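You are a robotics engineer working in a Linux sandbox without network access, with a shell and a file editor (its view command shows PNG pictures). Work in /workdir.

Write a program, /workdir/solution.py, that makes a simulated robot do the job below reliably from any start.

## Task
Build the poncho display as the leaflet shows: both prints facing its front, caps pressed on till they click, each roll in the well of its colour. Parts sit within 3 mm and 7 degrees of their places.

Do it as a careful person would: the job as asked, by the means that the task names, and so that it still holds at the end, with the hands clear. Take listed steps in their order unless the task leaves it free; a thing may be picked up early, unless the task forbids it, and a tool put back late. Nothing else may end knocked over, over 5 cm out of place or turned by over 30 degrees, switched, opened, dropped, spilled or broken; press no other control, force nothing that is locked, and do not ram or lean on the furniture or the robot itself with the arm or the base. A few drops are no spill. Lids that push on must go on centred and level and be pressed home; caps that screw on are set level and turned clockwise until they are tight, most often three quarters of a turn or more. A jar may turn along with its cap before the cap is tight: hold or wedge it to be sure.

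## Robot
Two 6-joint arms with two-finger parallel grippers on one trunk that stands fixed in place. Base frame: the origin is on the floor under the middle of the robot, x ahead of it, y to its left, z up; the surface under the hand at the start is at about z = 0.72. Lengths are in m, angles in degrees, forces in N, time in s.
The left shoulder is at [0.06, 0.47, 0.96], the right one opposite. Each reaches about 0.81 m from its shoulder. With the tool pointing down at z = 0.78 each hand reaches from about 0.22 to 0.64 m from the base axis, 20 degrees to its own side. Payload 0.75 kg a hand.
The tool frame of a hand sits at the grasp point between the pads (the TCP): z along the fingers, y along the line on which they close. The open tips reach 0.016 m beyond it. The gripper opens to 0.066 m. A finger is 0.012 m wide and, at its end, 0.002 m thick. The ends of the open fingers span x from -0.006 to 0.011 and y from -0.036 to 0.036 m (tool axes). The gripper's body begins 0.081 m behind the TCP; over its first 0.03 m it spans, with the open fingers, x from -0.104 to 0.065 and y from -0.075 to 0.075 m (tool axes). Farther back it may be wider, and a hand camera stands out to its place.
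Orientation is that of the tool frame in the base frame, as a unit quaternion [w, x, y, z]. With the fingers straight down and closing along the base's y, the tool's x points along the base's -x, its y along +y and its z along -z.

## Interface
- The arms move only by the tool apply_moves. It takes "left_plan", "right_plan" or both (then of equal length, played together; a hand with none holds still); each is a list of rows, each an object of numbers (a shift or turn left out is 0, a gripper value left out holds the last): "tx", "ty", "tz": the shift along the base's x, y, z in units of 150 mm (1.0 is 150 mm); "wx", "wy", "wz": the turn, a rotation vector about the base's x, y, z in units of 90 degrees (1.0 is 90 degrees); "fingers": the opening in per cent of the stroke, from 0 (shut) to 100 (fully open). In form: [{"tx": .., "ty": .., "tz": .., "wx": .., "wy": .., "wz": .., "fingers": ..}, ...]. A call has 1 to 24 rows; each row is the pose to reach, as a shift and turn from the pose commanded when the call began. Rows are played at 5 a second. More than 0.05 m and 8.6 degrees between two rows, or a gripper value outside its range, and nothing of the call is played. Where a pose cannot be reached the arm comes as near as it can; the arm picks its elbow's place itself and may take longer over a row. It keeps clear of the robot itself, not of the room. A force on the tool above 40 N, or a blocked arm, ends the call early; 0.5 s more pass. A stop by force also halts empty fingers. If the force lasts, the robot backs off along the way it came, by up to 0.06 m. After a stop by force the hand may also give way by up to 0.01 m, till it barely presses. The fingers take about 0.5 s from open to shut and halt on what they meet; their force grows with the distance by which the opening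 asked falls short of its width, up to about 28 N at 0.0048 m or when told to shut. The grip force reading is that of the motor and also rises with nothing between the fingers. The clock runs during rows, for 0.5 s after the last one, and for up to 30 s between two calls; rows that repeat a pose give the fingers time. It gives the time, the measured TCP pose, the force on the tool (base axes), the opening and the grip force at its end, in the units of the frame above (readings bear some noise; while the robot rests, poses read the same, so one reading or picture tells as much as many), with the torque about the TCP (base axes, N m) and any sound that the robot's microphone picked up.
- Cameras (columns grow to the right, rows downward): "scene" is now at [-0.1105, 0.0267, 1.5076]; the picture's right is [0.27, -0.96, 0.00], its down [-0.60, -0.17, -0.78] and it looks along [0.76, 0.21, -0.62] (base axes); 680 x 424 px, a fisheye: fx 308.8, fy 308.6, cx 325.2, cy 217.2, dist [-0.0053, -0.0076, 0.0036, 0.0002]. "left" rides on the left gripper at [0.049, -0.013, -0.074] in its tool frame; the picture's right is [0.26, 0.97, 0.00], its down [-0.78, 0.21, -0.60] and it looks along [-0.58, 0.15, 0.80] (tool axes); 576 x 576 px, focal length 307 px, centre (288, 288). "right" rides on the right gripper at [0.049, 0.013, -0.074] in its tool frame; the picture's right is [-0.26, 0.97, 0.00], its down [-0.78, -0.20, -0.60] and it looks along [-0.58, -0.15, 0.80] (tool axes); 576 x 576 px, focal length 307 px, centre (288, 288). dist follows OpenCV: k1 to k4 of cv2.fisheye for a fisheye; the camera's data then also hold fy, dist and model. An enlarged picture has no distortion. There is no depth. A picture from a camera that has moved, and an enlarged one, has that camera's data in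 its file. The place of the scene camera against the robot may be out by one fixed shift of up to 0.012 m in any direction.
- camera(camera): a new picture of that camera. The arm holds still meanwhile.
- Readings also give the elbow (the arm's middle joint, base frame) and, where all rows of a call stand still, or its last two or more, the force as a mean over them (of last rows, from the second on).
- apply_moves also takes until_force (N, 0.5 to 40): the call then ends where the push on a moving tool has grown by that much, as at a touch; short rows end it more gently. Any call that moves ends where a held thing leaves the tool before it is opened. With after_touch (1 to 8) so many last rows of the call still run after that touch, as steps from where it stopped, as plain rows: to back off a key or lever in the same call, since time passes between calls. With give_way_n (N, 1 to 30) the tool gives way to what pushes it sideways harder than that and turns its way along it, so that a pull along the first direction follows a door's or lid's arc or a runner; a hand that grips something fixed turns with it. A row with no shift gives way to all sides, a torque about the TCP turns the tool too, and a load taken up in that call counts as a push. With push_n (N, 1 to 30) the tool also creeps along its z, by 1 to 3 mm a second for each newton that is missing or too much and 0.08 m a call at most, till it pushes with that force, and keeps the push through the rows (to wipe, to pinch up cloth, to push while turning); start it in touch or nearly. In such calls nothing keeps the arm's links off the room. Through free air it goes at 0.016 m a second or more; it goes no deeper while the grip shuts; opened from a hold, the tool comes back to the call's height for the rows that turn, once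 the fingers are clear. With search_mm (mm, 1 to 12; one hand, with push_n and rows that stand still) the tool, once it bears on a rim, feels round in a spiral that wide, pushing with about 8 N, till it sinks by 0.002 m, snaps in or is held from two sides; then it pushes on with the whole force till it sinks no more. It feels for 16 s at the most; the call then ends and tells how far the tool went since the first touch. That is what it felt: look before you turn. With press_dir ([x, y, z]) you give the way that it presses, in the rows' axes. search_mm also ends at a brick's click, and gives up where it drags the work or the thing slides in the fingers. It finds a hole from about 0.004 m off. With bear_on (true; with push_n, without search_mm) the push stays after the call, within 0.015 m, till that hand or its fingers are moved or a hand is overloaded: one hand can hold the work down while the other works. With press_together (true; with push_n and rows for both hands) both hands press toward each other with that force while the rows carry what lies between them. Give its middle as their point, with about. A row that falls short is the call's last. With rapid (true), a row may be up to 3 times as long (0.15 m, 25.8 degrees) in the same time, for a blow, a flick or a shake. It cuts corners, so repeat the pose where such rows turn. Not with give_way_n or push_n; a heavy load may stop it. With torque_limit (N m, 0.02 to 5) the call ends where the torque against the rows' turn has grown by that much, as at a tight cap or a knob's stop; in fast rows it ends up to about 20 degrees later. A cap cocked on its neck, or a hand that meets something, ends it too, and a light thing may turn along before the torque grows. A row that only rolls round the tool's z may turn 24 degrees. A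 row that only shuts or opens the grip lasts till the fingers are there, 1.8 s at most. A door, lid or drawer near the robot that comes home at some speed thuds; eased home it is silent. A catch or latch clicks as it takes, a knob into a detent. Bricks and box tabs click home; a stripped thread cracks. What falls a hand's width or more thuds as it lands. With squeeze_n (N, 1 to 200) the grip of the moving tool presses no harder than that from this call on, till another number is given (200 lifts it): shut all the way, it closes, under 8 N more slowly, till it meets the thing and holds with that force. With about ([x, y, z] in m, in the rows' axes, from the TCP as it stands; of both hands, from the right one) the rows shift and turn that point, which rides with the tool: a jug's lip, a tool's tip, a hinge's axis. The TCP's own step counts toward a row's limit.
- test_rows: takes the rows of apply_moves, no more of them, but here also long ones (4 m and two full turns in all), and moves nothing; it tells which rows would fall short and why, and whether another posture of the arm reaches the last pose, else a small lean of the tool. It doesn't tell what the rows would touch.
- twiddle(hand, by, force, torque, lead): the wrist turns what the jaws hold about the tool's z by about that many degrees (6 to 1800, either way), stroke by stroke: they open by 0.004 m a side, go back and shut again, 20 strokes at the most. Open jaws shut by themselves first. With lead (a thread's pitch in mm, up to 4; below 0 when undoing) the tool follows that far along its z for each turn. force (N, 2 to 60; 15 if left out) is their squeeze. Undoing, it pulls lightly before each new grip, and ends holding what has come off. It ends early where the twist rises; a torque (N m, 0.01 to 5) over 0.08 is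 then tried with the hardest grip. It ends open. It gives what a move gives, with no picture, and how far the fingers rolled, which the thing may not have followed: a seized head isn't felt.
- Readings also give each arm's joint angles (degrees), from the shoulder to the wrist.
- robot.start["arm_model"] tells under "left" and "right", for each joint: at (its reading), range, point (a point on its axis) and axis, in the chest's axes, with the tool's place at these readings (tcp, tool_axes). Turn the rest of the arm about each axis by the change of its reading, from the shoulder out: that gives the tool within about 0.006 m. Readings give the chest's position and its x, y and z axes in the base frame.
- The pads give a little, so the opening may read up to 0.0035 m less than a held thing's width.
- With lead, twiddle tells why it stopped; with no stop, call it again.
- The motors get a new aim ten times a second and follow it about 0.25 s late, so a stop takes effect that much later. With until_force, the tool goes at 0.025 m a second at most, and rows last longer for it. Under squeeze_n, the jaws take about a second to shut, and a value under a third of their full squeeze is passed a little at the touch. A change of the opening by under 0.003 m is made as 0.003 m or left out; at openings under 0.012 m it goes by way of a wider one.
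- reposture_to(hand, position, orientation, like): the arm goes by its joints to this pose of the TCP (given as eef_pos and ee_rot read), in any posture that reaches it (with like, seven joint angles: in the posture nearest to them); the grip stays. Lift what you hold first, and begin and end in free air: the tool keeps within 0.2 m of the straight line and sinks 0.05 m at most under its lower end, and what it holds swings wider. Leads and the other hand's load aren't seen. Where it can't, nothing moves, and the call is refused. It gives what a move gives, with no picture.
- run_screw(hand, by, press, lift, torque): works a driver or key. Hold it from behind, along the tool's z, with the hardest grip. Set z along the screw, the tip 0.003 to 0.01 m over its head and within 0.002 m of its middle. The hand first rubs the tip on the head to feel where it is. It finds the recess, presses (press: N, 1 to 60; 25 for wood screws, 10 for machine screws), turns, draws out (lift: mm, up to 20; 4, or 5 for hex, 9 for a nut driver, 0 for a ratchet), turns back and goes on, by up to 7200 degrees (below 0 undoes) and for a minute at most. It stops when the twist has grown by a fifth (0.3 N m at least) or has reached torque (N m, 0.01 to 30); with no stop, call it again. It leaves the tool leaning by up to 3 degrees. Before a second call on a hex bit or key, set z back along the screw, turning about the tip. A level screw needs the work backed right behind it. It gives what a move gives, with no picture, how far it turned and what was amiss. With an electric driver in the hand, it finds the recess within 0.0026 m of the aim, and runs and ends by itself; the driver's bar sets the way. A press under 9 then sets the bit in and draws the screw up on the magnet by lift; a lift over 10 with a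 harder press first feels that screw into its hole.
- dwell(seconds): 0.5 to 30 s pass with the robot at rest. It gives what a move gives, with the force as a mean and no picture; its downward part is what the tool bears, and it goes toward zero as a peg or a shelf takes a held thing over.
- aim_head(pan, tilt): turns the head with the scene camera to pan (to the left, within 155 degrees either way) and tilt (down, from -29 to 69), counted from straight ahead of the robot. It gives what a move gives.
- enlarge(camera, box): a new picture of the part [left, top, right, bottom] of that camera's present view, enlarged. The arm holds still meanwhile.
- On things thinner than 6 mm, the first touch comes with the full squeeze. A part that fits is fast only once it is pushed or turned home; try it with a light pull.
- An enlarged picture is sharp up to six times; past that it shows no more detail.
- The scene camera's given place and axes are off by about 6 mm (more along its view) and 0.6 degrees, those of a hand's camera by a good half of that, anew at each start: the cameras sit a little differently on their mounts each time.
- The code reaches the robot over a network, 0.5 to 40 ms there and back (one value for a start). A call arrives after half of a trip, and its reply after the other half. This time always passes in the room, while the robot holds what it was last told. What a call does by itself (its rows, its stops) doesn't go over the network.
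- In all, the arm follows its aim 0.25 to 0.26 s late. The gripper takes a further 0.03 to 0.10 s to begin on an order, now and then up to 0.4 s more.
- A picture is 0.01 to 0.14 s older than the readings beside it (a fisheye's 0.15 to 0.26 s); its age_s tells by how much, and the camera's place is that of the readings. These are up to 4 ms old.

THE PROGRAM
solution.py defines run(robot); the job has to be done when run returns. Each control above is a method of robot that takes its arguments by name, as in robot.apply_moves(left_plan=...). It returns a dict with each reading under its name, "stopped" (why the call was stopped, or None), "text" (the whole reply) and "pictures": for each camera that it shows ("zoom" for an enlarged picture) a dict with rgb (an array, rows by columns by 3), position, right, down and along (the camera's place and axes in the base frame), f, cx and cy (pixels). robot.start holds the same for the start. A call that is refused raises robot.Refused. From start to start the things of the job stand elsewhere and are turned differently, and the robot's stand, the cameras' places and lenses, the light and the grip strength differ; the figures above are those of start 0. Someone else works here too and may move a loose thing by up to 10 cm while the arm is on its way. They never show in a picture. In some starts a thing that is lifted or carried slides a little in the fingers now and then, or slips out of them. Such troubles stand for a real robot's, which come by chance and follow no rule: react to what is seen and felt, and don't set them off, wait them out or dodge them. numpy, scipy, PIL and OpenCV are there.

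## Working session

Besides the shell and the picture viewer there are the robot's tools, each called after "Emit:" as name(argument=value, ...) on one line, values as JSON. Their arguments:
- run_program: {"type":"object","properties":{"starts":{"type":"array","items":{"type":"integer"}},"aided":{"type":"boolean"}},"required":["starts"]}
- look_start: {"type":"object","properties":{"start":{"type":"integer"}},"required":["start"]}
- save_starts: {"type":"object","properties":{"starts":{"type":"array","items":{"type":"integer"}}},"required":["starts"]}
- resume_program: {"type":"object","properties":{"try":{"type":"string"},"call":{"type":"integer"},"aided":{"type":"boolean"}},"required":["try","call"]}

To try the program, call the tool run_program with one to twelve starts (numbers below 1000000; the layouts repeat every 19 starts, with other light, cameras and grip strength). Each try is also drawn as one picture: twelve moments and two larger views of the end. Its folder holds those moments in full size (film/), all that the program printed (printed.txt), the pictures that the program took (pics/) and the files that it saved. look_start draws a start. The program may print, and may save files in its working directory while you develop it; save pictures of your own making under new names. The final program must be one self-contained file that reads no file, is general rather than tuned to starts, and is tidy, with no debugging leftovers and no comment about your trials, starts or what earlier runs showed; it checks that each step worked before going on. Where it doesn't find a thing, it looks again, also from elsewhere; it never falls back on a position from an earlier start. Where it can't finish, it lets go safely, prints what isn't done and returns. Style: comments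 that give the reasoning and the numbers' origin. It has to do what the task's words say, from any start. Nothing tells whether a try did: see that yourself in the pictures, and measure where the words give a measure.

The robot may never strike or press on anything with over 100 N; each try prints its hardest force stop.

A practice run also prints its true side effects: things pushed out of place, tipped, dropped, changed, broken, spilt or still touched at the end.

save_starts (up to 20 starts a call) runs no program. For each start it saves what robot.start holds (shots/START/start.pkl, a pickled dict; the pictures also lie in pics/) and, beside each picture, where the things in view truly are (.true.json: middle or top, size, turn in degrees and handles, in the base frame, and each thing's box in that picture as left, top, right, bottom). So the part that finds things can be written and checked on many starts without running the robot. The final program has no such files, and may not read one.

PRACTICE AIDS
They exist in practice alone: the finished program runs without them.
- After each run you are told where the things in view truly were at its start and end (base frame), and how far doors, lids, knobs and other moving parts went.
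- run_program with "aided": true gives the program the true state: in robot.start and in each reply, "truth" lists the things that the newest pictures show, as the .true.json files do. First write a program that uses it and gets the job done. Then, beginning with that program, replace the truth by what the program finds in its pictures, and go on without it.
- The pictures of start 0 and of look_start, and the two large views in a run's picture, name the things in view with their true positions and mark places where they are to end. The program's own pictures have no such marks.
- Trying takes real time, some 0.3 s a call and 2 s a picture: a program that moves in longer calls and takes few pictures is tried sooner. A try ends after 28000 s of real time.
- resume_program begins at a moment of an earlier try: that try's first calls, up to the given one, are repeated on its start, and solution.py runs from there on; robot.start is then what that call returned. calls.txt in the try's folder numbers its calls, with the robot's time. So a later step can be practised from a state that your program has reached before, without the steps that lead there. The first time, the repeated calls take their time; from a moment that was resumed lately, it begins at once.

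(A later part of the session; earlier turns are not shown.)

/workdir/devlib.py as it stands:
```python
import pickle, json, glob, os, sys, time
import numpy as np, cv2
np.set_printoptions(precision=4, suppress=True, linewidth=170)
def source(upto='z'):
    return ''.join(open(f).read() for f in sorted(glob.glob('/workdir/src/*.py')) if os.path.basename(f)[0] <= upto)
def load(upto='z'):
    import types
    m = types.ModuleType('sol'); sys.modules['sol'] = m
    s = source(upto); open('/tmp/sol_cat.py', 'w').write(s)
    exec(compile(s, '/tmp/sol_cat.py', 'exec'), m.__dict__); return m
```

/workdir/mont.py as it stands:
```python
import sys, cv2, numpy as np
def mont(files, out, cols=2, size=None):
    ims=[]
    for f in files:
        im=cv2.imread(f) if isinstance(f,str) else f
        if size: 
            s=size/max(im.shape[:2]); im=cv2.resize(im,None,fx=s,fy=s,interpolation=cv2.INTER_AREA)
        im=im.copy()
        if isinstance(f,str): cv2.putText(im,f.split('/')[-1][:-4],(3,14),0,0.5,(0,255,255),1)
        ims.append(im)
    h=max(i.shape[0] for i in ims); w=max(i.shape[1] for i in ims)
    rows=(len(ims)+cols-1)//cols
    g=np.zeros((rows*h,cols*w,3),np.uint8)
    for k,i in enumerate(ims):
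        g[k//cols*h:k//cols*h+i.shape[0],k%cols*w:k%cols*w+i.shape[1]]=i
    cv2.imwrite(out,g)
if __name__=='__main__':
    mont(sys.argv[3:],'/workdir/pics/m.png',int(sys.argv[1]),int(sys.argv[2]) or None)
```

```bash
cd /workdir && cat src/h_handling*
```

```text
# -------------------------------------------------------------------------------- handling

# In the tool's frame: the jaws centre and align a part, but not along their pads, where it may
# also creep or slide later on.
GRIPPED = spread((2.5, 0.8, 2.5), (1.2, 3, 1.2))
CREPT = 0.1 * GRIPPED
SLID = spread((7, 0.4, 7), (0.5, 8, 0.5))
# In the base's axes: since it was last seen a part may have been nudged over the board, or have
# wobbled in its hole; one that has just been let go may have stopped short of its seat.
NUDGED = spread((2, 2, 0), (0, 0, 1.5))
WOBBLED = spread(0.2, 0.5)
LEFT_ALONE = spread((1.5, 1.5, 5), (1.5, 1.5, 2.5))
NEARBY = lattice(both(0.02), both(0.02), both(0.012))


def is_between(arm, part):
    """Whether the jaws' opening fits a part; the pads give by up to 3.5 mm."""
    return -0.0035 < arm.width - part.shape.width < 0.003


def seen_from(local, doubt):
    """A covariance given in the tool's frame, in that of a held part."""
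    into = adjoint(inverse(local))
    return into @ doubt @ into.T


class Handler:
    """Finds the parts, learns the arms' errors, and takes, carries and leaves parts."""

    def __init__(self, robot):
        self.scene = Scene(robot)
        self.planner = Planner(self.scene)

    def held_by(self, arm):
        return next((part for part in self.scene.parts if part.parent is arm.tool), None)

    def holder(self, part):
        return next((arm for arm in self.scene.arms if part.parent is arm.tool), None)

    def travel(self, arm, joints, opening=None, alone=True):
        """Takes an arm through free air, as a rule with the other one out of the way."""
        for other in self.scene.arms:
            if other is not arm and alone:
                self.park(other)
        arm.follow(self.planner.route(arm, joints, max(arm.width, opening or 0), self.held_by(arm)), opening=opening)

    def park(self, arm):
        if np.abs(arm.joints.true() - PARKED).max() > 8 * DEG:
            self.travel(arm, PARKED, alone=False)

    # Keeping track of the parts

    def survey(self):
        """Finds the board, and the parts in their stands."""
        scene = self.scene
        for arm in scene.arms:
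            arm.reset(PARKED)
        for pan in (0, 10, -10):
            scene.aim_head(pan)
            if scene.find(scene.board, scene.overview(TABLE), ways_to_stand(BOARD), STANDING,
                          lambda points: np.hypot(points[:, 0] - 0.45, points[:, 1]) < 0.25):
                break
        else:
            raise Trouble('the board is not in view')
        for _ in range(2):
            missing = [part for part in scene.parts if not part.known]
            wide = missing and scene.overview(scene.board.corners())
            for part in missing:
                scene.find(part, wide, ways_to_stand(part.shape), STANDING, scene.over(scene.board, 0.01))
        board = inverse(scene.board.world())
        scene.stands = [solid.at(board @ part.world()) for part in scene.parts if part.known
                        for solid in part.shape.stand]

    def views_of(self, arm, places):
        """Close views of some places, from a hand and from the head."""
        points = (places[:, None] + NEARBY).reshape(-1, 3)
        return [self.scene.view(points, arm), self.scene.view(points)]

    def sight(self, part, views=None, doubt=NUDGED):
        """Measures a part that stands free; gives the evidence that it is still there."""
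        views = views or [self.scene.view((part.corners()[:, None] + NEARBY).reshape(-1, 3))]
        return self.scene.confirm(views, part, [(AS_IT_IS, in_axes_of(part.world(), k * doubt)) for k in (1, 16)])

    def check(self, part, views=None, doubt=NUDGED):
        if self.sight(part, views, doubt) < 0:
            part.lose()
            raise Trouble(f'the {part.name} is not where it should be')

    def audit(self):
        """Looks over all loose things, which someone may have moved, and searches for lost ones."""
        scene = self.scene
        things, wide = [scene.board] + scene.parts, scene.view(TABLE)
        for part in things:
            if part.known and part.parent is None:
                found = scene.fit(wide, part)
                if tells(found, part) and found.share < part.shape.sure and self.sight(part) < 0:
                    part.lose()
        for part in things:
            if not part.known:
                for arm in scene.arms:
                    self.park(arm)
                # It may only have been hidden, or have been pushed a little.
                part.put(part.world(), in_axes_of(part.world(), LEFT_ALONE))
                if self.sight(part) <= 0:
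                    scene.find_anyhow(part, scene.overview(TABLE))

    def viewpoints(self, arm, aim):
        """Postures, well clear of everything, in which a hand's camera looks down at a point."""
        turns = np.array([attitude(-SIDE[arm.hand] * heading, lean, rolled) for heading in range(-40, 141, 20)
                          for lean in (-15, 5, 25, 45, 65) for rolled in (False, True)])
        eyes = turns @ arm.eye.local
        # The aim lies a little above the picture's middle, where the fingers don't hide it.
        sights = unit(eyes[:, :3, 2] - 0.25 * eyes[:, :3, 1])
        tools = np.vstack([shift(*(aim - away * sights - eyes[:, :3, 3]).T) @ turns for away in (0.24, 0.31)])
        joints, span = joints_for(arm.hand, tools)
        joints = joints[(strain(joints, span) < 1.5) & (np.tile(sights[:, 2], 2) < -0.55) & (tools[:, 2, 3] > 0.9)]
        # Before it is calibrated, a tool may be 3 cm from where it is believed to be.
        obstacles = [(solid, bonus - 0.02) for solid, bonus in self.planner.obstacles()]
        return joints[arm_gaps(arm.hand, joints, STROKE, obstacles) > 0.009]

    def require(self, part):
        """Where the head has not found a part, the hands look behind whatever may hide it."""
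        scene = self.scene
        for ahead, aside, arm in itertools.product((0.08, -0.12), (0.06, 0.28), scene.arms):
            if not part.known:
                aim = (scene.board.world()[0, 3] + ahead, aside * SIDE[arm.hand], BOARD_TOP + 0.03)
                joints = self.viewpoints(arm, aim)
                if len(joints):
                    self.travel(arm, joints[(tool_at(arm.hand, joints) @ arm.eye.local)[:, 2, 3].argmax()])
                    scene.find_anyhow(part, scene.overview(TABLE, arm), arm)
        if not part.known:
            raise Trouble(f'the {part.name} is nowhere to be seen')

    def calibrate(self, arm):
        """Learns an arm's joint offsets from four views of the plinth, in postures far apart."""
        scene, plinth, seen = self.scene, self.scene.plinth, []
        self.require(plinth)
        joints = self.viewpoints(arm, plinth.world()[:3, 3] + (0, 0.05 * SIDE[arm.hand], 0))
        for _ in range(min(7, len(joints))):
            novelty = np.min([np.linalg.norm(np.minimum(np.abs(joints - other), 1.0), axis=1) for other in seen]
                             or [np.zeros(len(joints))], 0)
            best = np.argmax(novelty - 0.25 * np.abs(joints - arm.joints.true()).max(1))
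            self.travel(arm, joints[best])
            # Had the plinth been moved meanwhile, that would pass for an error of the arm.
            view = scene.view(plinth.corners(), arm)
            self.check(plinth, doubt=0.01 * NUDGED)
            if scene.observe(view, plinth) > 0:
                seen.append(joints[best])
            if len(seen) == 4:
                return
            joints = np.delete(joints, best, 0)
        if len(seen) < 3:
            raise Trouble(f'the {arm.hand} camera does not find the plinth')

    def locate(self, targets, views):
        """Measures the plinth, or parts that sit in it; the head decides where close views fail."""
        plinth = self.scene.plinth
        evidence = [self.sight(target, views, 0.05 * NUDGED if target is plinth else WOBBLED) for target in targets]
        if min(evidence, default=1) <= 0:
            self.check(plinth)

    # Holding a part

    def take(self, arm, part, grip):
        """Looks at a part from close by, grips it and lifts it; False if it lies otherwise than planned."""
        shape, planned = part.shape, part.world() @ grip
        self.travel(arm, arm.joints_for(planned @ shift(z=-BACK)), shape.opening)
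        views = self.views_of(arm, part.corners())
        self.check(part, views, NUDGED + WOBBLED)
        self.scene.pick_twin(views, part)
        target, resting = part.world() @ grip, part.world()
        distance, angle = apart(planned, target)
        if distance > 0.008 or angle > 6 * DEG:
            return False
        arm.glide([target @ shift(z=-0.6 * BACK), target])
        self.shut_on(arm, part, resting)
        self.lift(part)
        return True

    def shut_on(self, arm, part, frame):
        """Grips a part, which from then on rides on the tool, centred between the jaws."""
        arm.grip(0)
        if not is_between(arm, part):
            part.lose()
            raise Trouble(f'the jaws shut to {arm.width / MM:.0f} mm on the {part.name}')
        local = inverse(arm.tool.world()) @ frame
        middle = inverse(local)[:3, 3] * ((1, 0, 1) if part.shape in PLATES else (0, 0, 1))
        local = shift(y=-carry(local, middle[None])[0, 1]) @ local
        part.put(arm.tool.world() @ local, seen_from(local, GRIPPED), arm.tool)

    def move_part(self, part, frames, speed=0.3, free=True):
        self.holder(part).glide(frames @ inverse(part.local), speed, free)

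    def lift(self, part):
        frame = part.world()
        self.move_part(part, [shift(z=self.planner.origin(part).clear - frame[2, 3]) @ frame], 0.25, free=False)

    def measure(self, part, targets=(), places=()):
        """Measures a held part anew, as it may have slid, and in the same views what it goes into."""
        arm, local = self.holder(part), part.local
        if not is_between(arm, part):
            part.lose()
            raise Trouble(f'the {part.name} has left the fingers')
        views = self.views_of(arm, np.vstack([part.corners(), *places]))
        guesses = [(AS_IT_IS, seen_from(local, doubt)) for doubt in (CREPT, SLID)]
        if self.scene.confirm(views, part, guesses, hasty=False) < 0:
            # It may have swung about the line between the pads.
            swung = turn_y(np.arange(-160, 181, 20)) @ local
            self.scene.confirm(views, part, [(inverse(local) @ each, seen_from(each, SLID)) for each in swung], False)
        self.locate(targets, views)

    def carry_to(self, part, berth):
        """Carries a part to above the seat of a berth that suits its grip best; gives that seat or None."""
        arm, grip = self.holder(part), inverse(part.local)
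        costs = self.planner.costs(arm, part, berth, grip[None])[:, 0]
        if np.isinf(costs.min(initial=np.inf)):
            return None
        self.travel(arm, arm.joints_for(berth.lifted()[costs.argmin()] @ grip))
        return berth.seats[costs.argmin()]

    def lower(self, part, seat):
        """Stands a held part down on the board or in a well."""
        plinth = self.scene.plinth
        self.measure(part, [plinth] if self.scene.over(plinth, 0)(seat[None, :3, 3]) else [], [seat[:3, 3]])
        self.move_part(part, [shift(z=0.008) @ seat, shift(z=-0.002) @ seat], 0.2, free=False)

    def let_go(self, part, seat, parent=None):
        """Opens the jaws, draws the hand back along the fingers and looks whether the part stays."""
        arm = self.holder(part)
        part.put(seat, in_axes_of(seat, LEFT_ALONE), parent)
        arm.grip(part.shape.opening)
        arm.glide([arm.tool.world() @ shift(z=-BACK)], free=False)
        views = self.views_of(arm, part.corners())
        self.locate([parent] if parent else [], views)
        self.check(part, views, WOBBLED + 0.1 * NUDGED)
        self.scene.pick_twin(views, part)

    def put_down(self, part):
        """Frees a hand: the part is stood upright if that can be done, or else left as it is held."""
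        as_held = ALL_ROUND @ pose(part.world()[:3, :3], np.zeros(3))
        for berth in self.planner.rests(part) + self.planner.spots(part, as_held):
            seat = self.carry_to(part, berth)
            if seat is not None:
                self.lower(part, seat)
                return self.let_go(part, seat)
        raise Trouble(f'there is no room to put down the {part.name}')

    def slide_grip(self, part, grip):
        """Moves the jaws along a plate that stands on its edge; ajar, they keep it from falling."""
        arm, frame = self.holder(part), part.world()
        arm.grip(part.shape.width + 0.005)
        arm.glide([frame @ grip], 0.35, free=False)
        self.shut_on(arm, part, frame)
        self.lift(part)

    def bring(self, part, goal):
        """Brings a part to above a goal by as many grips as that takes, and gives the seat to use."""
        self.require(part)
        for _ in range(8):
            leg = self.planner.leg(part, goal, self.holder(part))
            if np.isinf(leg.cost):
                raise Trouble(f'no hand can bring the {part.name} to its place')
            if not self.holder(part):
                if not self.take(leg.arm, part, leg.grip):
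                    continue
                self.measure(part)
            seat = self.carry_to(part, leg.berth)
            if seat is None:
                continue
            if leg.berth is goal:
                return seat
            self.lower(part, seat)
            if leg.berth.kind == 'shift':
                self.slide_grip(part, leg.next_grip)
                self.measure(part)
            else:
                self.let_go(part, seat)
        raise Trouble(f'no grip on the {part.name} serves')

    def back_out(self):
        """After a trouble: lifts what is still held, and draws empty hands out of tight places."""
        for arm in self.scene.arms:
            part = self.held_by(arm)
            if part and not is_between(arm, part):
                part.lose()
            with suppress(Trouble, self.scene.robot.Refused):
                if self.held_by(arm):
                    self.lift(part)
                elif np.abs(arm.joints.true() - PARKED).max() > 8 * DEG:
                    arm.grip(arm.width + 0.012)
                    arm.glide([arm.tool.world() @ shift(z=-0.7 * BACK)], 0.3, free=False)

    # Moving the plinth

    def slide_plinth(self, goal):
        """Draws the plinth over the board with fingertips in its wells; it is too heavy to lift."""
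        plinth, hooks, tools = self.scene.plinth, self.planner.hooks(goal), {}
        if len(hooks) == 1:
            # One hand alone cannot steer it, so it only brings it within the other's reach.
            goal = between(plinth.world(), goal, min(1, 0.05 / apart(plinth.world(), goal)[0]))
        for arm, (well, hook) in hooks.items():
            self.travel(arm, arm.joints_for(shift(*(plinth.world() @ well)[:3, 3]) @ hook @ shift(z=-BACK)), 0,
                        alone=not tools)
            around = carry(plinth.world() @ well, lattice(both(0.06), both(0.06), [0]))
            self.locate([plinth], self.views_of(arm, around))
            tools[arm] = shift(*(plinth.world() @ well)[:3, 3]) @ hook
            arm.glide([tools[arm]], 0.3)
        # The fingers have play in the wells, so a first pull ends up to a centimetre short.
        for _ in range(2):
            way = max(apart(plinth.world() @ well, goal @ well)[0] for well, _ in hooks.values())
            if way > 0.008:
                tools = self.pull(tools, {arm: well for arm, (well, _) in hooks.items()}, goal, way)
        for arm in hooks:
            out = arm.tool.world() @ shift(z=-0.035)
            arm.glide([out, shift(z=0.03) @ out], 0.3, free=False)
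        self.check(plinth)

    def pull(self, tools, wells, goal, way):
        """The hands advance by turns, a centimetre at a time, and pull harder while they lag."""
        plinth, forces = self.scene.plinth, dict.fromkeys(wells, np.zeros(3))
        start, share, lags = plinth.world(), 0.0, dict.fromkeys(wells, 0.0)
        for _ in range(int(way / 0.01) + 8):
            share = min(1.0, share + 0.01 / way * (max(lags.values()) < 0.012))
            frame = between(start, goal, share)
            plinth.put(frame, in_axes_of(frame, spread((9, 9, 0.3), (0.2, 0.2, 3.5))))
            aims = {arm: shift(*((frame - start) @ well)[:3, 3]) @ tools[arm] for arm, well in wells.items()}
            for arm in wells:
                lags[arm], forces[arm] = arm.haul(aims[arm], forces[arm])
            if share == 1 and max(lags.values()) < 0.003:
                break
        for arm in wells:
            arm.run([arm.joints.true()] * 2)
        self.check(plinth)
        return {arm: shift(*(arm.tool.world() - aims[arm])[:2, 3]) @ aims[arm] for arm in wells}
```

```bash
cd /workdir && cat src/i_fitting* src/j_job*; cat dev.py
```

```text
# ------------------------------------------------------------------- fitting parts together

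@dataclass
class Tuck:
    """A way into a close fit: tipped, a part's low corner finds the hole and then its walls.

    The walls hold the part while it is set upright, so the arm needs to be true only to 2 mm.
    All but the last figure are pairs, for the part's x and y."""
    corner: np.ndarray              # of the foot
    tilt: np.ndarray                # degrees by which the top leans that way
    inset: np.ndarray               # how far short of the wall the corner comes down
    beyond: np.ndarray              # how far past the wall the soft arm is then sent
    sink: float                     # how far below the rim it is sent meanwhile

    def pose(self, height, across=(-1, -1), tipped=(1, 1)):
        """The part against the rim: across runs from the inset (-1) to beyond the wall (1)."""
        side = np.multiply(across, np.where(np.greater(across, 0), self.beyond, self.inset))
        x, y = np.radians(self.tilt * tipped)
        return pose(spin([-y, x, 0]), np.r_[self.corner + side, height]) @ shift(*-self.corner)

    def poses(self):
        """One for each row: down, then to the wall and upright, first in x and then in y."""
        state, rows = np.array([HOVER, -1, -1, 1, 1]), []

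        def go(count, **changes):
            end = np.array([changes.get(name, value) for name, value in zip(('z', 'x', 'y', 'tip_x', 'tip_y'), state)])
            rows.extend(np.linspace(state, end, count + 1)[1:])
            state[:] = end

        go(6, z=-self.sink)
        for axis, tilt in zip('xy', self.tilt):
            if tilt:
                go(5, **{axis: 1})
                go(int(abs(tilt) / 1.6) + 3, **{'tip_' + axis: 0})
        go(4, z=-self.sink - 0.003, x=0.3, y=0.3)
        return np.array([self.pose(row[0], row[1:3], row[3:]) for row in rows])


def mirrored(corner, tilt, inset, beyond, sink):
    """The tuck toward each corner; lengths are given in millimetres."""
    signs = itertools.product(*[(1, -1) if each else (1,) for each in tilt])
    return [Tuck(np.multiply(corner, sign) * MM, np.multiply(tilt, sign), np.multiply(inset, sign) * MM,
                 np.multiply(beyond, sign) * MM, sink * MM) for sign in signs]


HOVER = 0.007
TUCKS = {
    POST: mirrored((11, 11), (10, 10), (3, 3), (3.5, 3.5), 4.5),
    # 4 degrees lift the sign's far corner over the peg; the posts give way to it.
    SIGN: mirrored((136, 0), (4, 0), (3, 0), (2, 0), 8),
    STRIP: mirrored((100, 2.5), (1, 15), (2, 1.8), (3, 4.5), 3),
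    ROLL: mirrored((19, 0), (8, 0), (3, 0), (3.5, 0), 5) + mirrored((0, 19), (0, 8), (0, 3), (0, 3.5), 5),
}


def presses():
    """Tool poses in a cap's frame in which the ends of both fingers bear on its cone."""
    (wide, low), (narrow, high) = CAP_OUTLINE[1:3]
    flank, leans = (wide - narrow) / (high - low), np.array([0, 10, 20, 30] * 2)
    # A pad cuts the cone in a hyperbola; the finger's end touches that where their slopes agree.
    slope = flank * np.tan(leans * DEG)
    x = -ASTRIDE / 2 * slope / np.sqrt(1 - slope ** 2)
    z = low + (wide - np.hypot(x, ASTRIDE / 2)) / flank
    return shift(x, 0, z) @ attitude(0, leans, np.arange(8) > 3) @ shift(-0.0025, 0, -TIP), (leans / 15) ** 2


ASTRIDE = 0.018     # the jaws' opening for pressing on a cap's cone
UNCLICKED = 0.0025  # a cap that has found the peg rests this far above its seat
DOWN = np.array([0, 0, -1.0])


class Fitter(Handler):
    """Puts held parts into their holes and onto their pegs."""

    def tucks_for(self, part, rim):
        """The tucks that the hand and the part have room for, the easiest first."""
        arm, tucks, grip = self.holder(part), TUCKS[part.shape], inverse(part.local)
        frames = np.array([rim @ tuck.pose(0, (0, 0)) for tuck in tucks])
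        joints, span = joints_for(arm.hand, frames @ grip)
        obstacles = self.planner.obstacles(but=part)
        costs = strain(joints, span) + beyond(-arm_gaps(arm.hand, joints, arm.width, obstacles), -0.012, 0.003)
        if part.shape is not SIGN:
            others = [(solid, 0) for other in self.scene.parts[1:] if other.known and other is not part
                      for solid in other.solids()]
            costs += beyond(-gaps(frames, SKINS[part.shape], others), -0.008, 0.002)
        return [tucks[k] for k in np.argsort(costs) if costs[k] < costs.min() + 3] or tucks

    def height_over(self, part, frame):
        """Of the highest point of a part's foot over the origin of a frame."""
        corners = part.shape.solids[0].corners
        return carry(inverse(frame) @ part.world(), corners[corners[:, 2] < MM])[:, 2].max()

    def tuck_in(self, part, rim, depth, targets):
        """Puts a held part into its hole; rim() gives its upright pose with the foot at the rim."""
        arm, tucks = self.holder(part), self.tucks_for(part, rim())
        for attempt in range(4):
            tuck = tucks[attempt // 2 % len(tucks)]
            self.move_part(part, [rim() @ tuck.pose(HOVER + 0.005), rim() @ tuck.pose(HOVER)], free=False)
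            self.measure(part, targets)
            arm.run(arm.path_through(rim() @ tuck.poses() @ inverse(part.local)))
            if part.shape in PLATES:
                # With one end on the rim, a plate turns in the fingers and the arm cannot tell.
                self.measure(part, targets)
            if self.height_over(part, rim()) < -0.002 and self.push_home(part, rim, depth, targets):
                return
            lift = HOVER + 0.005 - self.height_over(part, rim())
            self.move_part(part, [shift(z=lift) @ part.world()], free=False)
        raise Trouble(f'the {part.name} does not go in')

    def push_home(self, part, rim, depth, targets):
        """Tells whether a part that seems to have entered its hole goes all the way down."""
        # A short push first: a long one on a part that stands on the rim would twist it out of the grip.
        if not self.push_down(part, rim() @ shift(z=-min(depth, 0.008))):
            return False
        for _ in range(2):
            self.push_down(part, rim() @ shift(z=-depth))
            self.measure(part, targets)
            if not 0.003 < self.height_over(part, rim()) + depth < depth - 0.004:
                break
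        return self.height_over(part, rim()) + depth < 0.004

    def push_down(self, part, seat):
        """Slides a part down its hole to a seat, rocking it if it sticks."""
        arm = self.holder(part)
        self.move_part(part, [shift(z=-0.002) @ seat], 0.2, free=False)
        for force in (3, 6):
            if self.height_over(part, seat) < 0.0025:
                break
            angles = np.linspace(0, 4 * np.pi, 20)
            sway = 0.003 * np.sin(angles / 4)
            frames = shift(sway * np.cos(angles), sway * np.sin(angles), -0.002) @ seat
            forces = np.outer(np.minimum(np.sin(angles / 4) * 2, 1), force * DOWN)
            arm.run(arm.path_through(frames @ inverse(part.local)), forces=forces)
        return self.height_over(part, seat) < 0.003

    def set_on_peg(self, cap, post, spot):
        """Pecks for the peg: a cap that misses it stops some 6 mm higher than one that finds it.

        Sliding it about would not help, as the post's top would go along within its play."""
        aside = np.array([(0, 0), (0, 0), (0, 0), (1, 0), (-1, 0), (0, 1), (0, -1), (0, 0)]) * 1.5 * MM
        for attempt, (x, y) in enumerate(aside):
            def over(height):
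                return post.world() @ spot @ shift(x, y, height)

            self.move_part(cap, [over(PEG_HIGH + 0.012)], free=False)
            if attempt % 2 == 0:
                self.move_part(cap, [over(PEG_HIGH + 0.005)], 0.1, free=False)
                self.measure(cap, [post], [over(0)[:3, 3]])
            self.move_part(cap, [over(PEG_HIGH + 0.0015)], 0.1, free=False)
            self.move_part(cap, [over(0.001)], 0.05, free=False)
            if self.height_over(cap, over(0)) < 0.0055:
                # The cap may have slid in the fingers instead.
                self.measure(cap, [post], [over(0)[:3, 3]])
                if self.height_over(cap, over(0)) < 0.0055:
                    return self.let_go(cap, post.world() @ spot @ shift(z=UNCLICKED), post)
        raise Trouble('the cap does not find the peg')

    def has_clicked(self):
        return any(word in arm.heard for arm in self.scene.arms for word in ('snap', 'click'))

    def press_on(self, cap, seat):
        """Presses a cap till it clicks. That takes 15 to 20 N, about what would slide it through a grip."""
        berth, (tools, liking), choices = Berth(seat @ ALL_ROUND, seat[2, 3] + 0.025), presses(), []
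        for arm in self.scene.arms:
            poses = berth.seats[:, None] @ tools
            way = np.abs(arm.joints_for(poses) - arm.joints.true()).max(-1)
            costs = self.planner.costs(arm, cap, berth, tools) + liking + way
            choices.append((costs.min(), arm, poses.reshape(-1, 4, 4)[costs.argmin()]))
        cost, arm, tool = min(choices, key=lambda choice: choice[0])
        if np.isinf(cost):
            raise Trouble('no hand can press on the cap')
        self.travel(arm, arm.joints_for(shift(z=0.03) @ tool), ASTRIDE)
        arm.glide([shift(z=0.01) @ tool, tool], 0.15, free=False)
        goal, force = arm.joints_for(tool), 0
        while force < 22 and not self.has_clicked() and arm.tool.world()[2, 3] > tool[2, 3] - 0.008:
            arm.run([goal] * 3, forces=np.outer(force + np.arange(1, 4), DOWN))
            force += 3
        arm.run([goal] * 4, forces=np.outer(np.linspace(force, 0, 5)[1:], DOWN))
        arm.glide([shift(z=0.035) @ tool], 0.3, free=False)


# --------------------------------------------------------------------------------- the job

class Job(Fitter):
    """The leaflet's steps. Each starts from how things are, so that it can simply be tried again."""

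    def __init__(self, robot):
        super().__init__(robot)
        self.seats = {}             # of the parts that are in place, in the plinth's frame
        self.slides, self.rolls = 0, []

    def nearest(self, parts, place):
        """Of two parts that are alike, the one to use for a place."""
        return min((part for part in parts if part not in self.seats), key=lambda part: (
            not self.holder(part), not part.known, np.linalg.norm(part.world()[:3, 3] - place)))

    def sits(self, part, seat, above=0.003):
        """The task's 3 mm and 7 degrees. Sideways a hole leaves less, but a picture may be 2 mm off."""
        error = inverse(self.scene.plinth.world() @ seat) @ part.world()
        middle = np.array([[0, 0, part.shape.high / 2]])
        x, y, z = (carry(error, middle) - middle)[0]
        angle = tilt_of(error) if part.shape.outline else apart(AS_IT_IS, error)[1] / DEG
        return part.known and not self.holder(part) and -0.005 < z < above and np.hypot(x, y) < 0.005 and angle < 7

    def accept(self, part, seat):
        plinth = self.scene.plinth
        if not self.sits(part, seat):
            raise Trouble(f'the {part.name} does not sit right')
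        if part.parent is None:
            part.put(part.world(), WOBBLED, plinth)
        self.seats[part] = seat

    def posts_in_order(self):
        return sorted(self.scene.posts, key=lambda post: self.seats[post][0, 3])

    def read_wells(self):
        self.require(self.scene.plinth)
        self.rolls = self.scene.well_colours()

    def place_plinth(self):
        """Brings the plinth within easy reach; after five slides the work goes on where it is."""
        plinth = self.scene.plinth
        while self.slides < 5:
            goal = self.planner.plinth_place()
            distance, angle = apart(plinth.world(), goal)
            if distance < (0.025 if plinth.world()[0, 3] < HANDY[0] + 0.025 else 0.012) and angle < 5 * DEG:
                break
            self.slides += 1
            self.slide_plinth(goal)

    def berth_in_plinth(self, part, seat):
        """A roll may also be let go 12 mm above its seat, if the hand cannot get down there."""
        top = self.scene.plinth.world()
        if part.shape is not ROLL:
            return Berth((top @ seat)[None], top[2, 3] + 0.014)
        seats = top @ seat @ np.vstack([ALL_ROUND, shift(z=0.012) @ ALL_ROUND])
        return Berth(seats, top[2, 3] + 0.014, np.repeat([0, 2.25], len(ALL_ROUND)))

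    def fit_into_plinth(self, part, seat):
        plinth = self.scene.plinth
        if not self.sits(part, seat):
            chosen = inverse(plinth.world()) @ self.bring(part, self.berth_in_plinth(part, seat))
            rim = shift(z=-chosen[2, 3]) @ chosen
            self.tuck_in(part, lambda: plinth.world() @ rim, -chosen[2, 3], [plinth])
            self.let_go(part, plinth.world() @ shift(z=seat[2, 3]) @ rim, plinth)
        self.accept(part, seat)

    def fit_post(self, socket):
        seat = shift(*SOCKETS[socket]) @ turn_z(180 * socket)
        self.fit_into_plinth(self.nearest(self.scene.posts, (self.scene.plinth.world() @ seat)[:3, 3]), seat)

    def fit_sign(self):
        sign, plinth, posts = self.scene.sign, self.scene.plinth, self.posts_in_order()
        seat = shift(y=SOCKETS[0][1], z=SOCKETS[0][2] + GROOVE_FLOOR)

        def rim():
            tops = np.array([carry(post.world(), np.array([[0, 0, POST_HIGH]]))[0] for post in posts])
            return shift(*tops.mean(0)) @ turn_z(np.degrees(np.arctan2(*(tops[1] - tops[0])[1::-1])))

        if not self.sits(sign, seat):
            # From up to 6 cm above its seat the sign slides down the grooves by itself.
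            heights = np.linspace(0, 0.06, 5)
            goal = Berth(plinth.world() @ seat @ shift(z=heights), rim()[2, 3] + 0.022, (heights / 0.025) ** 2)
            chosen = self.bring(sign, goal)
            self.tuck_in(sign, rim, rim()[2, 3] - chosen[2, 3], posts)
            self.let_go(sign, plinth.world() @ seat, plinth)
        self.accept(sign, seat)

    def fit_cap(self, socket):
        plinth, post, peg = self.scene.plinth, self.posts_in_order()[socket], shift(PEG_X, 0, POST_HIGH)
        top = post.world() @ peg
        cap = self.nearest(self.scene.caps, top[:3, 3])

        def on_peg():
            return self.sits(cap, inverse(plinth.world()) @ post.world() @ peg, UNCLICKED + 0.0035)

        if not self.has_clicked():
            if not on_peg():
                seat = self.bring(cap, Berth(top @ ALL_ROUND, top[2, 3] + PEG_HIGH + 0.014))
                self.set_on_peg(cap, post, peg @ inverse(top) @ seat)
            if not on_peg():
                raise Trouble('the cap does not sit on the peg')
            self.press_on(cap, post.world() @ peg)
        if not self.has_clicked():
            cap.lose()
            raise Trouble('the cap does not click')
        for arm in self.scene.arms:
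            arm.heard = ''
        cap.put(post.world() @ peg, WOBBLED, post)
        self.seats[cap] = self.seats[post] @ peg

    def fit_strip(self):
        self.fit_into_plinth(self.scene.strip, shift(*SLOT))

    def fit_roll(self, well):
        self.fit_into_plinth(self.rolls[well], shift(*WELLS[well]))

    def order_of_wells(self):
        """Each hand fills its wells toward its own side, so that no roll stands in its way."""
        def rank(well):
            roll, seat = self.rolls[well], shift(*WELLS[well])
            arm = self.planner.leg(roll, self.berth_in_plinth(roll, seat)).last_arm if roll.known else None
            side = SIDE[arm.hand] if arm else 1
            return side, side * (self.scene.plinth.world() @ seat)[1, 3]

        return sorted(range(len(WELLS)), key=rank)

    def stages(self):
        """Lists of tasks; those of one list may be done in any order, but all before the next list."""
        yield [(self.survey,)]
        yield [(self.calibrate, arm) for arm in self.scene.arms]
        yield [(self.read_wells,)]
        yield [(self.place_plinth,)]
        # Posts and caps lie to the right; their far places are filled first.
        order = 1 if self.scene.plinth.world()[1, 0] < 0 else -1
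        yield [(self.fit_post, socket) for socket in range(2)[::order]]
        yield [(self.fit_sign,)]
        yield [(self.fit_cap, socket) for socket in range(2)[::order]]
        yield [(self.fit_strip,)]
        yield [(self.place_plinth,)]
        yield [(self.fit_roll, well) for well in self.order_of_wells()]

    def free_hands(self, but=()):
        for part in map(self.held_by, self.scene.arms):
            if part and part.shape not in but:
                self.put_down(part)

    def attempt(self, task, *arguments):
        """Tries a task up to six times, each time after a look at how things are now."""
        for tries in range(6):
            try:
                if self.scene.stands:
                    self.audit()
                if tries in (2, 4):
                    # A new grip may do better; a plate, though, would fall over when let go.
                    self.free_hands(but=PLATES)
                task(*arguments)
                return True
            except (Trouble, ValueError, self.scene.robot.Refused) as trouble:
                print(f'{task.__name__}: {trouble}')
                self.back_out()
        return False

    def withdraw(self):
        self.free_hands()
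        for arm in self.scene.arms:
            self.park(arm)

    def inspect(self):
        """Looks at the finished display, as far as the head sees it."""
        view = self.scene.view(np.vstack([part.corners() for part in (self.scene.plinth, *self.seats)]))
        self.locate([self.scene.plinth], [view])
        for part, seat in list(self.seats.items()):
            if self.sight(part, [view], WOBBLED) < 0 and self.sight(part, doubt=WOBBLED) < 0 or not self.sits(part, seat):
                del self.seats[part]

    def build(self):
        for stage in self.stages():
            failed = False
            for task in stage:
                if not self.attempt(*task):
                    failed = True
                    if not self.attempt(self.withdraw):
                        break
            if failed:
                break
        if self.scene.stands and self.attempt(self.withdraw):
            self.attempt(self.inspect)
        undone = [part.name for part in self.scene.parts[1:] if part not in self.seats]
        print('Not in place: ' + ', '.join(undone) if undone else 'The display is built.')


def run(robot):
    Job(robot).build()


# ===================================================================== development hooks
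import pickle as _pk, time as _time, io as _io, traceback as _tb, os as _os
np.set_printoptions(precision=2, suppress=True, linewidth=200)
class _Log:
    f = open('dev.txt', 'w'); bin = open('dev.pkl', 'wb'); calls = 0; t = 0; views = 0; truth = None; cpu0 = _time.process_time(); quiet = 0
def log(*a):
    print(f'[{_Log.calls:3d} {_Log.t:5.0f}s]', *a, file=_Log.f, flush=True)
def dump(*a): _pk.dump(a, _Log.bin); _Log.bin.flush()
class _Robot:
    def __init__(s, r): s._r = r; s.start = r.start; s.Refused = r.Refused
    def __getattr__(s, name):
        def call(**kw):
            try: rep = getattr(s._r, name)(**kw)
            except Exception as e: log('REFUSED', name, str(e)[:300]); raise
            finally: _Log.calls += 1
            t0 = _Log.t; _Log.t = rep.get('time_s', _Log.t)
            if rep.get('truth'): _Log.truth = rep['truth']
            if name not in ('enlarge', 'camera'):
                if name == 'reposture_to' and _Log.calls > 3:
                    h = kw['hand']; log('   reposture', h, f'{_Log.t - t0:.1f}s moved', ((np.array(rep[h + '_eef_pos']) - _Log.last[h + '_eef_pos']) * 1e3).round(1))
                _Log.last = rep
                extra = [l for l in rep['text'].split('\n') if l and not l.startswith(('time_s', 'left_', 'right_', 'chest', 'head', 'left joints allow', 'right joints allow', 'stops so far'))]
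                if extra or rep['stopped']: log('   text:', name, extra, rep['stopped'] if rep['stopped'] not in extra else '')
            return rep
        return call
def mmdeg(T): x = untwist(T); return np.r_[x[:3] * 1e3, np.degrees(x[3:])].round(1)
_view = Scene.view
def _view2(self, points, arm=None):
    v = _view(self, points, arm); _Log.views += 1; v.no = _Log.views; v.cam = arm.hand if arm else 'scene'
    dump('view', v.no, v.cam, _Log.calls, cv2.imencode('.jpg', v.rgb[..., ::-1], [1, 94])[1].tobytes(), v.focal, v.centre, v.eye.world(), _Log.truth); return v
Scene.view = _view2
_fit = Scene.fit
_SH = {BOARD: 'BOARD', PLINTH: 'PLINTH', SIGN: 'SIGN', STRIP: 'STRIP', POST: 'POST', CAP: 'CAP', ROLL: 'ROLL'}
def _fit2(self, view, part, doubt=None):
    import sys
    t = _time.process_time(); m = _fit(self, view, part, doubt); dt = _time.process_time() - t
    if sys._getframe(1).f_code.co_name == 'audit' and (m.share > part.shape.sure or not tells(m, part)): return m
    exp = inverse(view.eye.world()) @ part.world(); cov = self.covers(view, part)
    E = visible_edges(view, part.shape, m.relative, cov)
    d = self.belief.doubt(part, view.eye) + spread(0.2, 0.1) if doubt is None else doubt
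    dump('fit', view.no, part.name, _SH[part.shape], exp, d, m.relative, m.share, E.astype(np.float32), [(s.corners.astype(np.float32), s.planes.astype(np.float32), g) for s, g in cov])
    log(f'   fit v{view.no} {view.cam[0]} {part.name} n={m.count} share={m.share:.2f} d={mmdeg(inverse(exp) @ m.relative)} {dt:.1f}s')
    return m
Scene.fit = _fit2
_follow = Arm.follow
def _follow2(self, path, speed=1.0, opening=None, free=True):
    q0 = self.joints.reading.copy(); t0 = _Log.t
    try: _follow(self, path, speed, opening, free)
    finally:
        goal = np.array(path[-1]); T = tool_at(self.hand, goal); e = (self.joints.world()[:3, 3] - T[:3, 3]) * 1e3
        cmd = joints_for(self.hand, self.command)[0]
        dump('move', self.hand, q0, np.array(path) - self.joints.offset, cmd, self.joints.reading.copy(), free, speed, self.width)
        log(f'   {self.hand[0]} move {_Log.t - t0:.1f}s to {T[:3, 3].round(3).tolist()} err {e.round(1)} dq {np.degrees(self.joints.true() - goal).round(2)} w={self.width * 1e3:.1f} F={_Log.last[self.hand + "_ft_force"]}')
Arm.follow = _follow2
_run = Arm.run
def _run2(self, rows, opening=None, forces=None):
    r = _run(self, rows, opening, forces)
    if forces is not None and abs(forces[-1][2]) + abs(forces[0][2]) > 0:
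        log(f'   {self.hand[0]} push {np.round(forces[-1], 1)} err {((self.joints.world() - tool_at(self.hand, rows[-1]))[:3, 3] * 1e3).round(1)} w={self.width * 1e3:.1f} F={_Log.last[self.hand + "_ft_force"]}')
    return r
Arm.run = _run2
class _P(_pk.Pickler):
    def persistent_id(s, o):
        if isinstance(o, _Robot): return ('robot',)
        if isinstance(o, Shape): return ('g', _SH[o])
        if isinstance(o, type) and globals().get(o.__name__) is o and o.__module__ == Scene.__module__: return ('g', o.__name__)
    def reducer_override(s, o):
        if not isinstance(o, (type, Shape, _Robot)) and type(o).__module__ == Scene.__module__ and hasattr(o, '__dict__') and not callable(o): return (object.__new__, (type(o),), o.__dict__)
        return NotImplemented
def checkpoint(job, tag):
    _P(open(f'ck_{_Log.calls}_{tag}.pkl', 'wb')).dump((job, _Log.calls, _Log.views)); log('CHECKPOINT', tag, 'cpu', round(_time.process_time() - _Log.cpu0))
def restore(robot, path):
    class U(_pk.Unpickler):
        def persistent_load(s, p): return robot if p[0] == 'robot' else globals()[p[1]]
    job, _Log.calls, _Log.views = U(open(path, 'rb')).load(); return job

def _trace(cls, name, fmt):
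    f = getattr(cls, name)
    def g(self, *a, **k):
        t = _time.process_time(); r = f(self, *a, **k); log(name.upper(), fmt(self, r, *a), f'{_time.process_time() - t:.1f}s cpu'); return r
    g.__name__ = name; setattr(cls, name, g)
def _desc(g): return f"x{g[0,3]*1e3:.0f} z{g[2,3]*1e3:.0f} lean{np.degrees(np.arccos(np.clip(-g[2,2], -1, 1))):.0f} head{np.degrees(np.arctan2(g[1,2],g[0,2])):.0f}{' rolled' if g[2,0]>1e-6 else ''}"
def _at(p): return f'{p.name} at {p.world()[:3, 3].round(3).tolist()} yaw {yaw_of(p.world()):.0f} tilt {tilt_of(p.world()):.0f}'
_trace(Planner, 'leg', lambda s, r, part, *a: f'{part.name} cost {r.cost:.1f} ' + (f'{r.arm.hand} {r.berth.kind} [{_desc(r.grip)}]' + (f' -> [{_desc(r.next_grip)}]' if r.next_grip is not None else '') if r.arm else ''))
_trace(Planner, 'hook', lambda s, r, arm, *a: f'{arm.hand} {r is not None and _desc(r)}')
_trace(Planner, 'plinth_place', lambda s, r: f'{_at(s.scene.plinth)} -> {r[:2, 3].round(3).tolist()} {yaw_of(r):.0f}')
_trace(Fitter, 'height_over', lambda s, r, part, frame: f'{part.name} {r*1e3:.1f} rel {mmdeg(inverse(frame) @ part.world())}')
_trace(Arm, 'haul', lambda s, r, tool, force: f'{s.hand} lag {r[0]*1e3:.1f} err {((s.tool.world()[:3,3]-tool[:3,3])*1e3).round(1)} force {np.round(force, 1)} F {_Log.last[s.hand+"_ft_force"]}')
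_trace(Arm, 'grip', lambda s, r, o: f'{s.hand} {o*1e3:.0f} -> {s.width*1e3:.1f}')
_trace(Scene, 'confirm', lambda s, r, views, part, *a: f'{part.name} {r:.0f}' + (f' grip [{_desc(inverse(part.local))}] {mmdeg(part.local)[:3]}' if part.parent in [x.tool for x in s.arms] else ''))
_trace(Scene, 'find', lambda s, r, part, *a: _at(part) if r else part.name + ' not found')
_trace(Scene, 'well_colours', lambda s, r: [x.colour for x in r])
_trace(Job, 'sits', lambda s, r, part, seat, *a: f'{part.name} {r} {mmdeg(inverse(s.scene.plinth.world() @ seat) @ part.world())}')
_trace(Part, 'lose', lambda s, r: _at(s))
_back = Handler.back_out
def _back2(self): log('TROUBLE', _tb.format_exc()[-700:]); _back(self)
Handler.back_out = _back2
_attempt = Job.attempt
def _attempt2(self, task, *a):
    _Log.step += 1
    if _Log.step <= getattr(self, 'done', 0): return True
    if _Log.step > STOP: return True
    log('STEP', _Log.step, task.__name__, [getattr(x, 'hand', x) for x in a]); r = _attempt(self, task, *a)
    self.done = _Log.step; checkpoint(self, f'step{_Log.step}'); return r
Job.attempt = _attempt2; _Log.step = 0; STOP = 999; RESUME = None
def run(robot):
    robot = _Robot(robot)
    try: (restore(robot, RESUME) if RESUME else Job(robot)).build()
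    except Exception:
        log(_tb.format_exc()); print(_tb.format_exc()[-600:])
```

```bash
cd /workdir && cat lg.sh rep.py | head -80; grep -n "STEP\|TROUBLE\|Trouble\|WELL_\|PLINTH_PLACE" runs/014_start22/dev.txt | head -70
```

```text
#!/bin/sh
# lg.sh RUN_START from_call to_call [fits]
awk -v a=$2 -v b=$3 '{ if (match($0,/^\[ *[0-9]+/)) c=substr($0,2,RLENGTH-1)+0; if (c>=a && c<=b) print }' runs/$1/dev.txt | grep -v "^  File\|^    \|^Trace\|^$\|^\^\|^<run_path" | { if [ -z "$4" ]; then grep -v "fit v"; else cat; fi; } | sed 's/ dq \[[^]]*\]//; s/ [0-9.]*s cpu//; s/  */ /g; s/\[ /[/g; s/, /,/g' | cut -c1-170
from devlib import *
from mont import mont
S=load('f'); globals().update({k:v for k,v in S.__dict__.items() if not k.startswith('__')})
class Eye:
    def __init__(s,T): s.T=T
    def world(s): return s.T
def read(run):
    f=open(glob.glob(f'/workdir/runs/{run}*/dev.pkl')[0],'rb'); V={}; F=[]; M=[]
    while True:
        try: e=pickle.load(f)
        except Exception: break
        if e[0]=='view': V[e[1]]=e
        elif e[0]=='fit': F.append(e)
        else: M.append(e)
    return V,F,M
def mkview(e):
    rgb=cv2.imdecode(np.frombuffer(e[4],np.uint8),1)[...,::-1]
    return View(dict(rgb=np.ascontiguousarray(rgb),f=e[5],cx=e[6][0]+.5,cy=e[6][1]+.5),Eye(e[7]))
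def covers_of(f): return [(Solid(c.astype(float),p.astype(float)),g) for c,p,g in f[9]]
def overlay(V,F,no,size=500,crop=False,name=None):
    v=mkview(V[no]); k=size/v.size[0]; box=(0,0,v.size[0])
    fs=[f for f in F if f[1]==no and len(f[8]) and (name is None or name in f[2])]
    if crop and fs:
        p=v.trace(fs[-1][6],fs[-1][8].astype(float))[0]; r=np.ptp(p,axis=0).max()*.6+8; c=(p.min(0)+p.max(0))/2; box=(c[0]-r,c[1]-r,2*r); k=size/box[2]
    A=np.array([[k,0,(.5-box[0])*k-.5],[0,k,(.5-box[1])*k-.5]])
    src=v.rgb if k>=1 else cv2.GaussianBlur(v.rgb,(0,0),.4/k)
    im=cv2.warpAffine(src,A,(size,size),flags=cv2.INTER_LINEAR)
    for f in fs:
        p,n,_=v.trace(f[6],f[8].astype(float)); miss,ok=v.edge_near(p,n,2); ok&=np.abs(miss)<1.3
        for (x,y),o in zip(p@A[:,:2].T+A[:,2],ok): cv2.circle(im,(int(x*16),int(y*16)),14,(0,255,255) if o else (255,0,255),-1,cv2.LINE_AA,4)
    cv2.putText(im,f"v{no} "+' '.join(f"{f[2][:4]}{f[7]:.2f}" for f in fs),(3,14),0,.45,(255,255,0),1)
    return np.ascontiguousarray(im[...,::-1])
if __name__=='__main__':
    # rep.py run cols size v1 v2c run2:v3 ...
    run=sys.argv[1]; V,F,M=read(run); out=[]
    for a in sys.argv[4:]:
        if ':' in a: run,a=a.split(':'); V,F,M=read(run)
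        out.append(overlay(V,F,int(a.rstrip('cn')),int(sys.argv[3]),a.endswith('c'),'none' if a.endswith('n') else None))
    mont(out,'/workdir/pics/m.png',int(sys.argv[2]))
1:[  0     0s] STEP 1 survey []
80:[ 20     4s] STEP 2 calibrate ['left']
104:[ 36    52s] STEP 3 calibrate ['right']
132:[ 56    83s] STEP 4 read_wells []
139:[ 60    83s] TROUBLE Traceback (most recent call last):
150:    raise Trouble('the colours of the wells cannot be told')
151:<run_path>.Trouble: the colours of the wells cannot be told
161:[ 66    89s] TROUBLE Traceback (most recent call last):
172:    raise Trouble('the colours of the wells cannot be told')
173:<run_path>.Trouble: the colours of the wells cannot be told
183:[ 72    95s] TROUBLE Traceback (most recent call last):
194:    raise Trouble('the colours of the wells cannot be told')
195:<run_path>.Trouble: the colours of the wells cannot be told
202:[ 77   100s] TROUBLE Traceback (most recent call last):
213:    raise Trouble('the colours of the wells cannot be told')
214:<run_path>.Trouble: the colours of the wells cannot be told
224:[ 83   106s] TROUBLE Traceback (most recent call last):
235:    raise Trouble('the colours of the wells cannot be told')
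236:<run_path>.Trouble: the colours of the wells cannot be told
243:[ 88   111s] WELL_COLOURS ['red', 'orange', 'yellow', 'green', 'blue', 'purple'] 1.8s cpu
245:[ 88   111s] STEP 5 place_plinth []
252:[ 91   111s] PLINTH_PLACE plinth at [0.483, 0.051, 0.769] yaw 74 tilt 0 -> [0.477, 0.016] 87 0.1s cpu
314:[149   184s] PLINTH_PLACE plinth at [0.478, 0.022, 0.769] yaw 86 tilt 0 -> [0.477, 0.016] 87 0.1s cpu
316:[149   184s] STEP 6 fit_post [1]
390:[177   242s] STEP 7 fit_post [0]
469:[205   292s] STEP 8 fit_sign []
561:[243   357s] STEP 9 fit_cap [1]
647:[293   428s] TROUBLE e, 0, 5)[1:], DOWN))
658:    raise Trouble(reason)
659:<run_path>.Trouble: stopped in row 5 (left hand): the held thing left the tool; the commanded pose is now the measured one
667:[297   432s] STEP 10 fit_cap [0]
673:[299   432s] TROUBLE Traceback (most recent call last):
680:    raise Trouble(f'no hand can bring the {part.name} to its place')
681:<run_path>.Trouble: no hand can bring the cap to its place
690:[303   436s] TROUBLE Traceback (most recent call last):
697:    raise Trouble(f'no hand can bring the {part.name} to its place')
698:<run_path>.Trouble: no hand can bring the cap to its place
707:[307   440s] TROUBLE Traceback (most recent call last):
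714:    raise Trouble(f'no hand can bring the {part.name} to its place')
715:<run_path>.Trouble: no hand can bring the cap to its place
724:[311   445s] TROUBLE Traceback (most recent call last):
731:    raise Trouble(f'no hand can bring the {part.name} to its place')
732:<run_path>.Trouble: no hand can bring the cap to its place
740:[314   447s] TROUBLE Traceback (most recent call last):
747:    raise Trouble(f'no hand can bring the {part.name} to its place')
748:<run_path>.Trouble: no hand can bring the cap to its place
756:[317   449s] TROUBLE Traceback (most recent call last):
763:    raise Trouble(f'no hand can bring the {part.name} to its place')
764:<run_path>.Trouble: no hand can bring the cap to its place
768:[318   451s] STEP 11 withdraw []
774:[321   456s] STEP 12 withdraw []
779:[323   456s] STEP 13 inspect []
```

```bash
cd /workdir && grep -n "STEP\|Trouble:\|PLINTH_PLACE" runs/014_start26/dev.txt | head -50; cat runs/014_start26/printed.txt; ls runs/014_start26
```

```text
1:[  0     0s] STEP 1 survey []
81:[ 20     5s] STEP 2 calibrate ['left']
105:[ 35    47s] STEP 3 calibrate ['right']
127:[ 51    72s] STEP 4 read_wells []
133:[ 54    72s] STEP 5 place_plinth []
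140:[ 57    72s] PLINTH_PLACE plinth at [0.483, 0.116, 0.769] yaw -60 tilt 0 -> [0.431, 0.073] -90 0.1s cpu
222:[136   165s] PLINTH_PLACE plinth at [0.435, 0.074, 0.769] yaw -88 tilt 0 -> [0.43, 0.072] -90 0.1s cpu
224:[136   165s] STEP 6 fit_post [0]
294:<run_path>.Trouble: the post is not where it should be
423:[203   270s] STEP 7 fit_post [1]
497:[231   321s] STEP 8 fit_sign []
569:[259   368s] STEP 9 fit_cap [0]
669:<run_path>.Trouble: stopped in row 3 (left hand): the held thing left the tool; the commanded pose is now the measured one
677:[313   442s] STEP 10 fit_cap [1]
751:<run_path>.Trouble: stopped in row 5 (right hand): the held thing left the tool; the commanded pose is now the measured one
759:[353   496s] STEP 11 fit_strip []
823:[380   535s] STEP 12 place_plinth []
830:[383   535s] PLINTH_PLACE plinth at [0.439, 0.076, 0.769] yaw -88 tilt 0 -> [0.429, 0.063] -91 0.1s cpu
838:[383   535s] STEP 13 fit_roll [5]
896:[409   578s] STEP 14 fit_roll [4]
951:[434   619s] STEP 15 fit_roll [3]
1009:[460   658s] STEP 16 fit_roll [2]
1064:[483   695s] STEP 17 fit_roll [1]
1119:[507   735s] STEP 18 fit_roll [0]
1174:[532   781s] STEP 19 withdraw []
1180:[536   788s] STEP 20 inspect []
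fit_post: the post is not where it should be
fit_cap: stopped in row 3 (left hand): the held thing left the tool; the commanded pose is now the measured one
fit_cap: stopped in row 5 (right hand): the held thing left the tool; the commanded pose is now the measured one
The display is built.
calls.txt
ck_136_step5.pkl
ck_203_step6.pkl
ck_20_step1.pkl
ck_231_step7.pkl
ck_259_step8.pkl
ck_313_step9.pkl
ck_353_step10.pkl
ck_35_step2.pkl
ck_380_step11.pkl
ck_383_step12.pkl
ck_409_step13.pkl
ck_434_step14.pkl
ck_460_step15.pkl
ck_483_step16.pkl
ck_507_step17.pkl
ck_51_step3.pkl
ck_532_step18.pkl
ck_536_step19.pkl
ck_539_step20.pkl
ck_54_step4.pkl
dev.pkl
dev.txt
film
film.png
pics
printed.txt
solution.py
```

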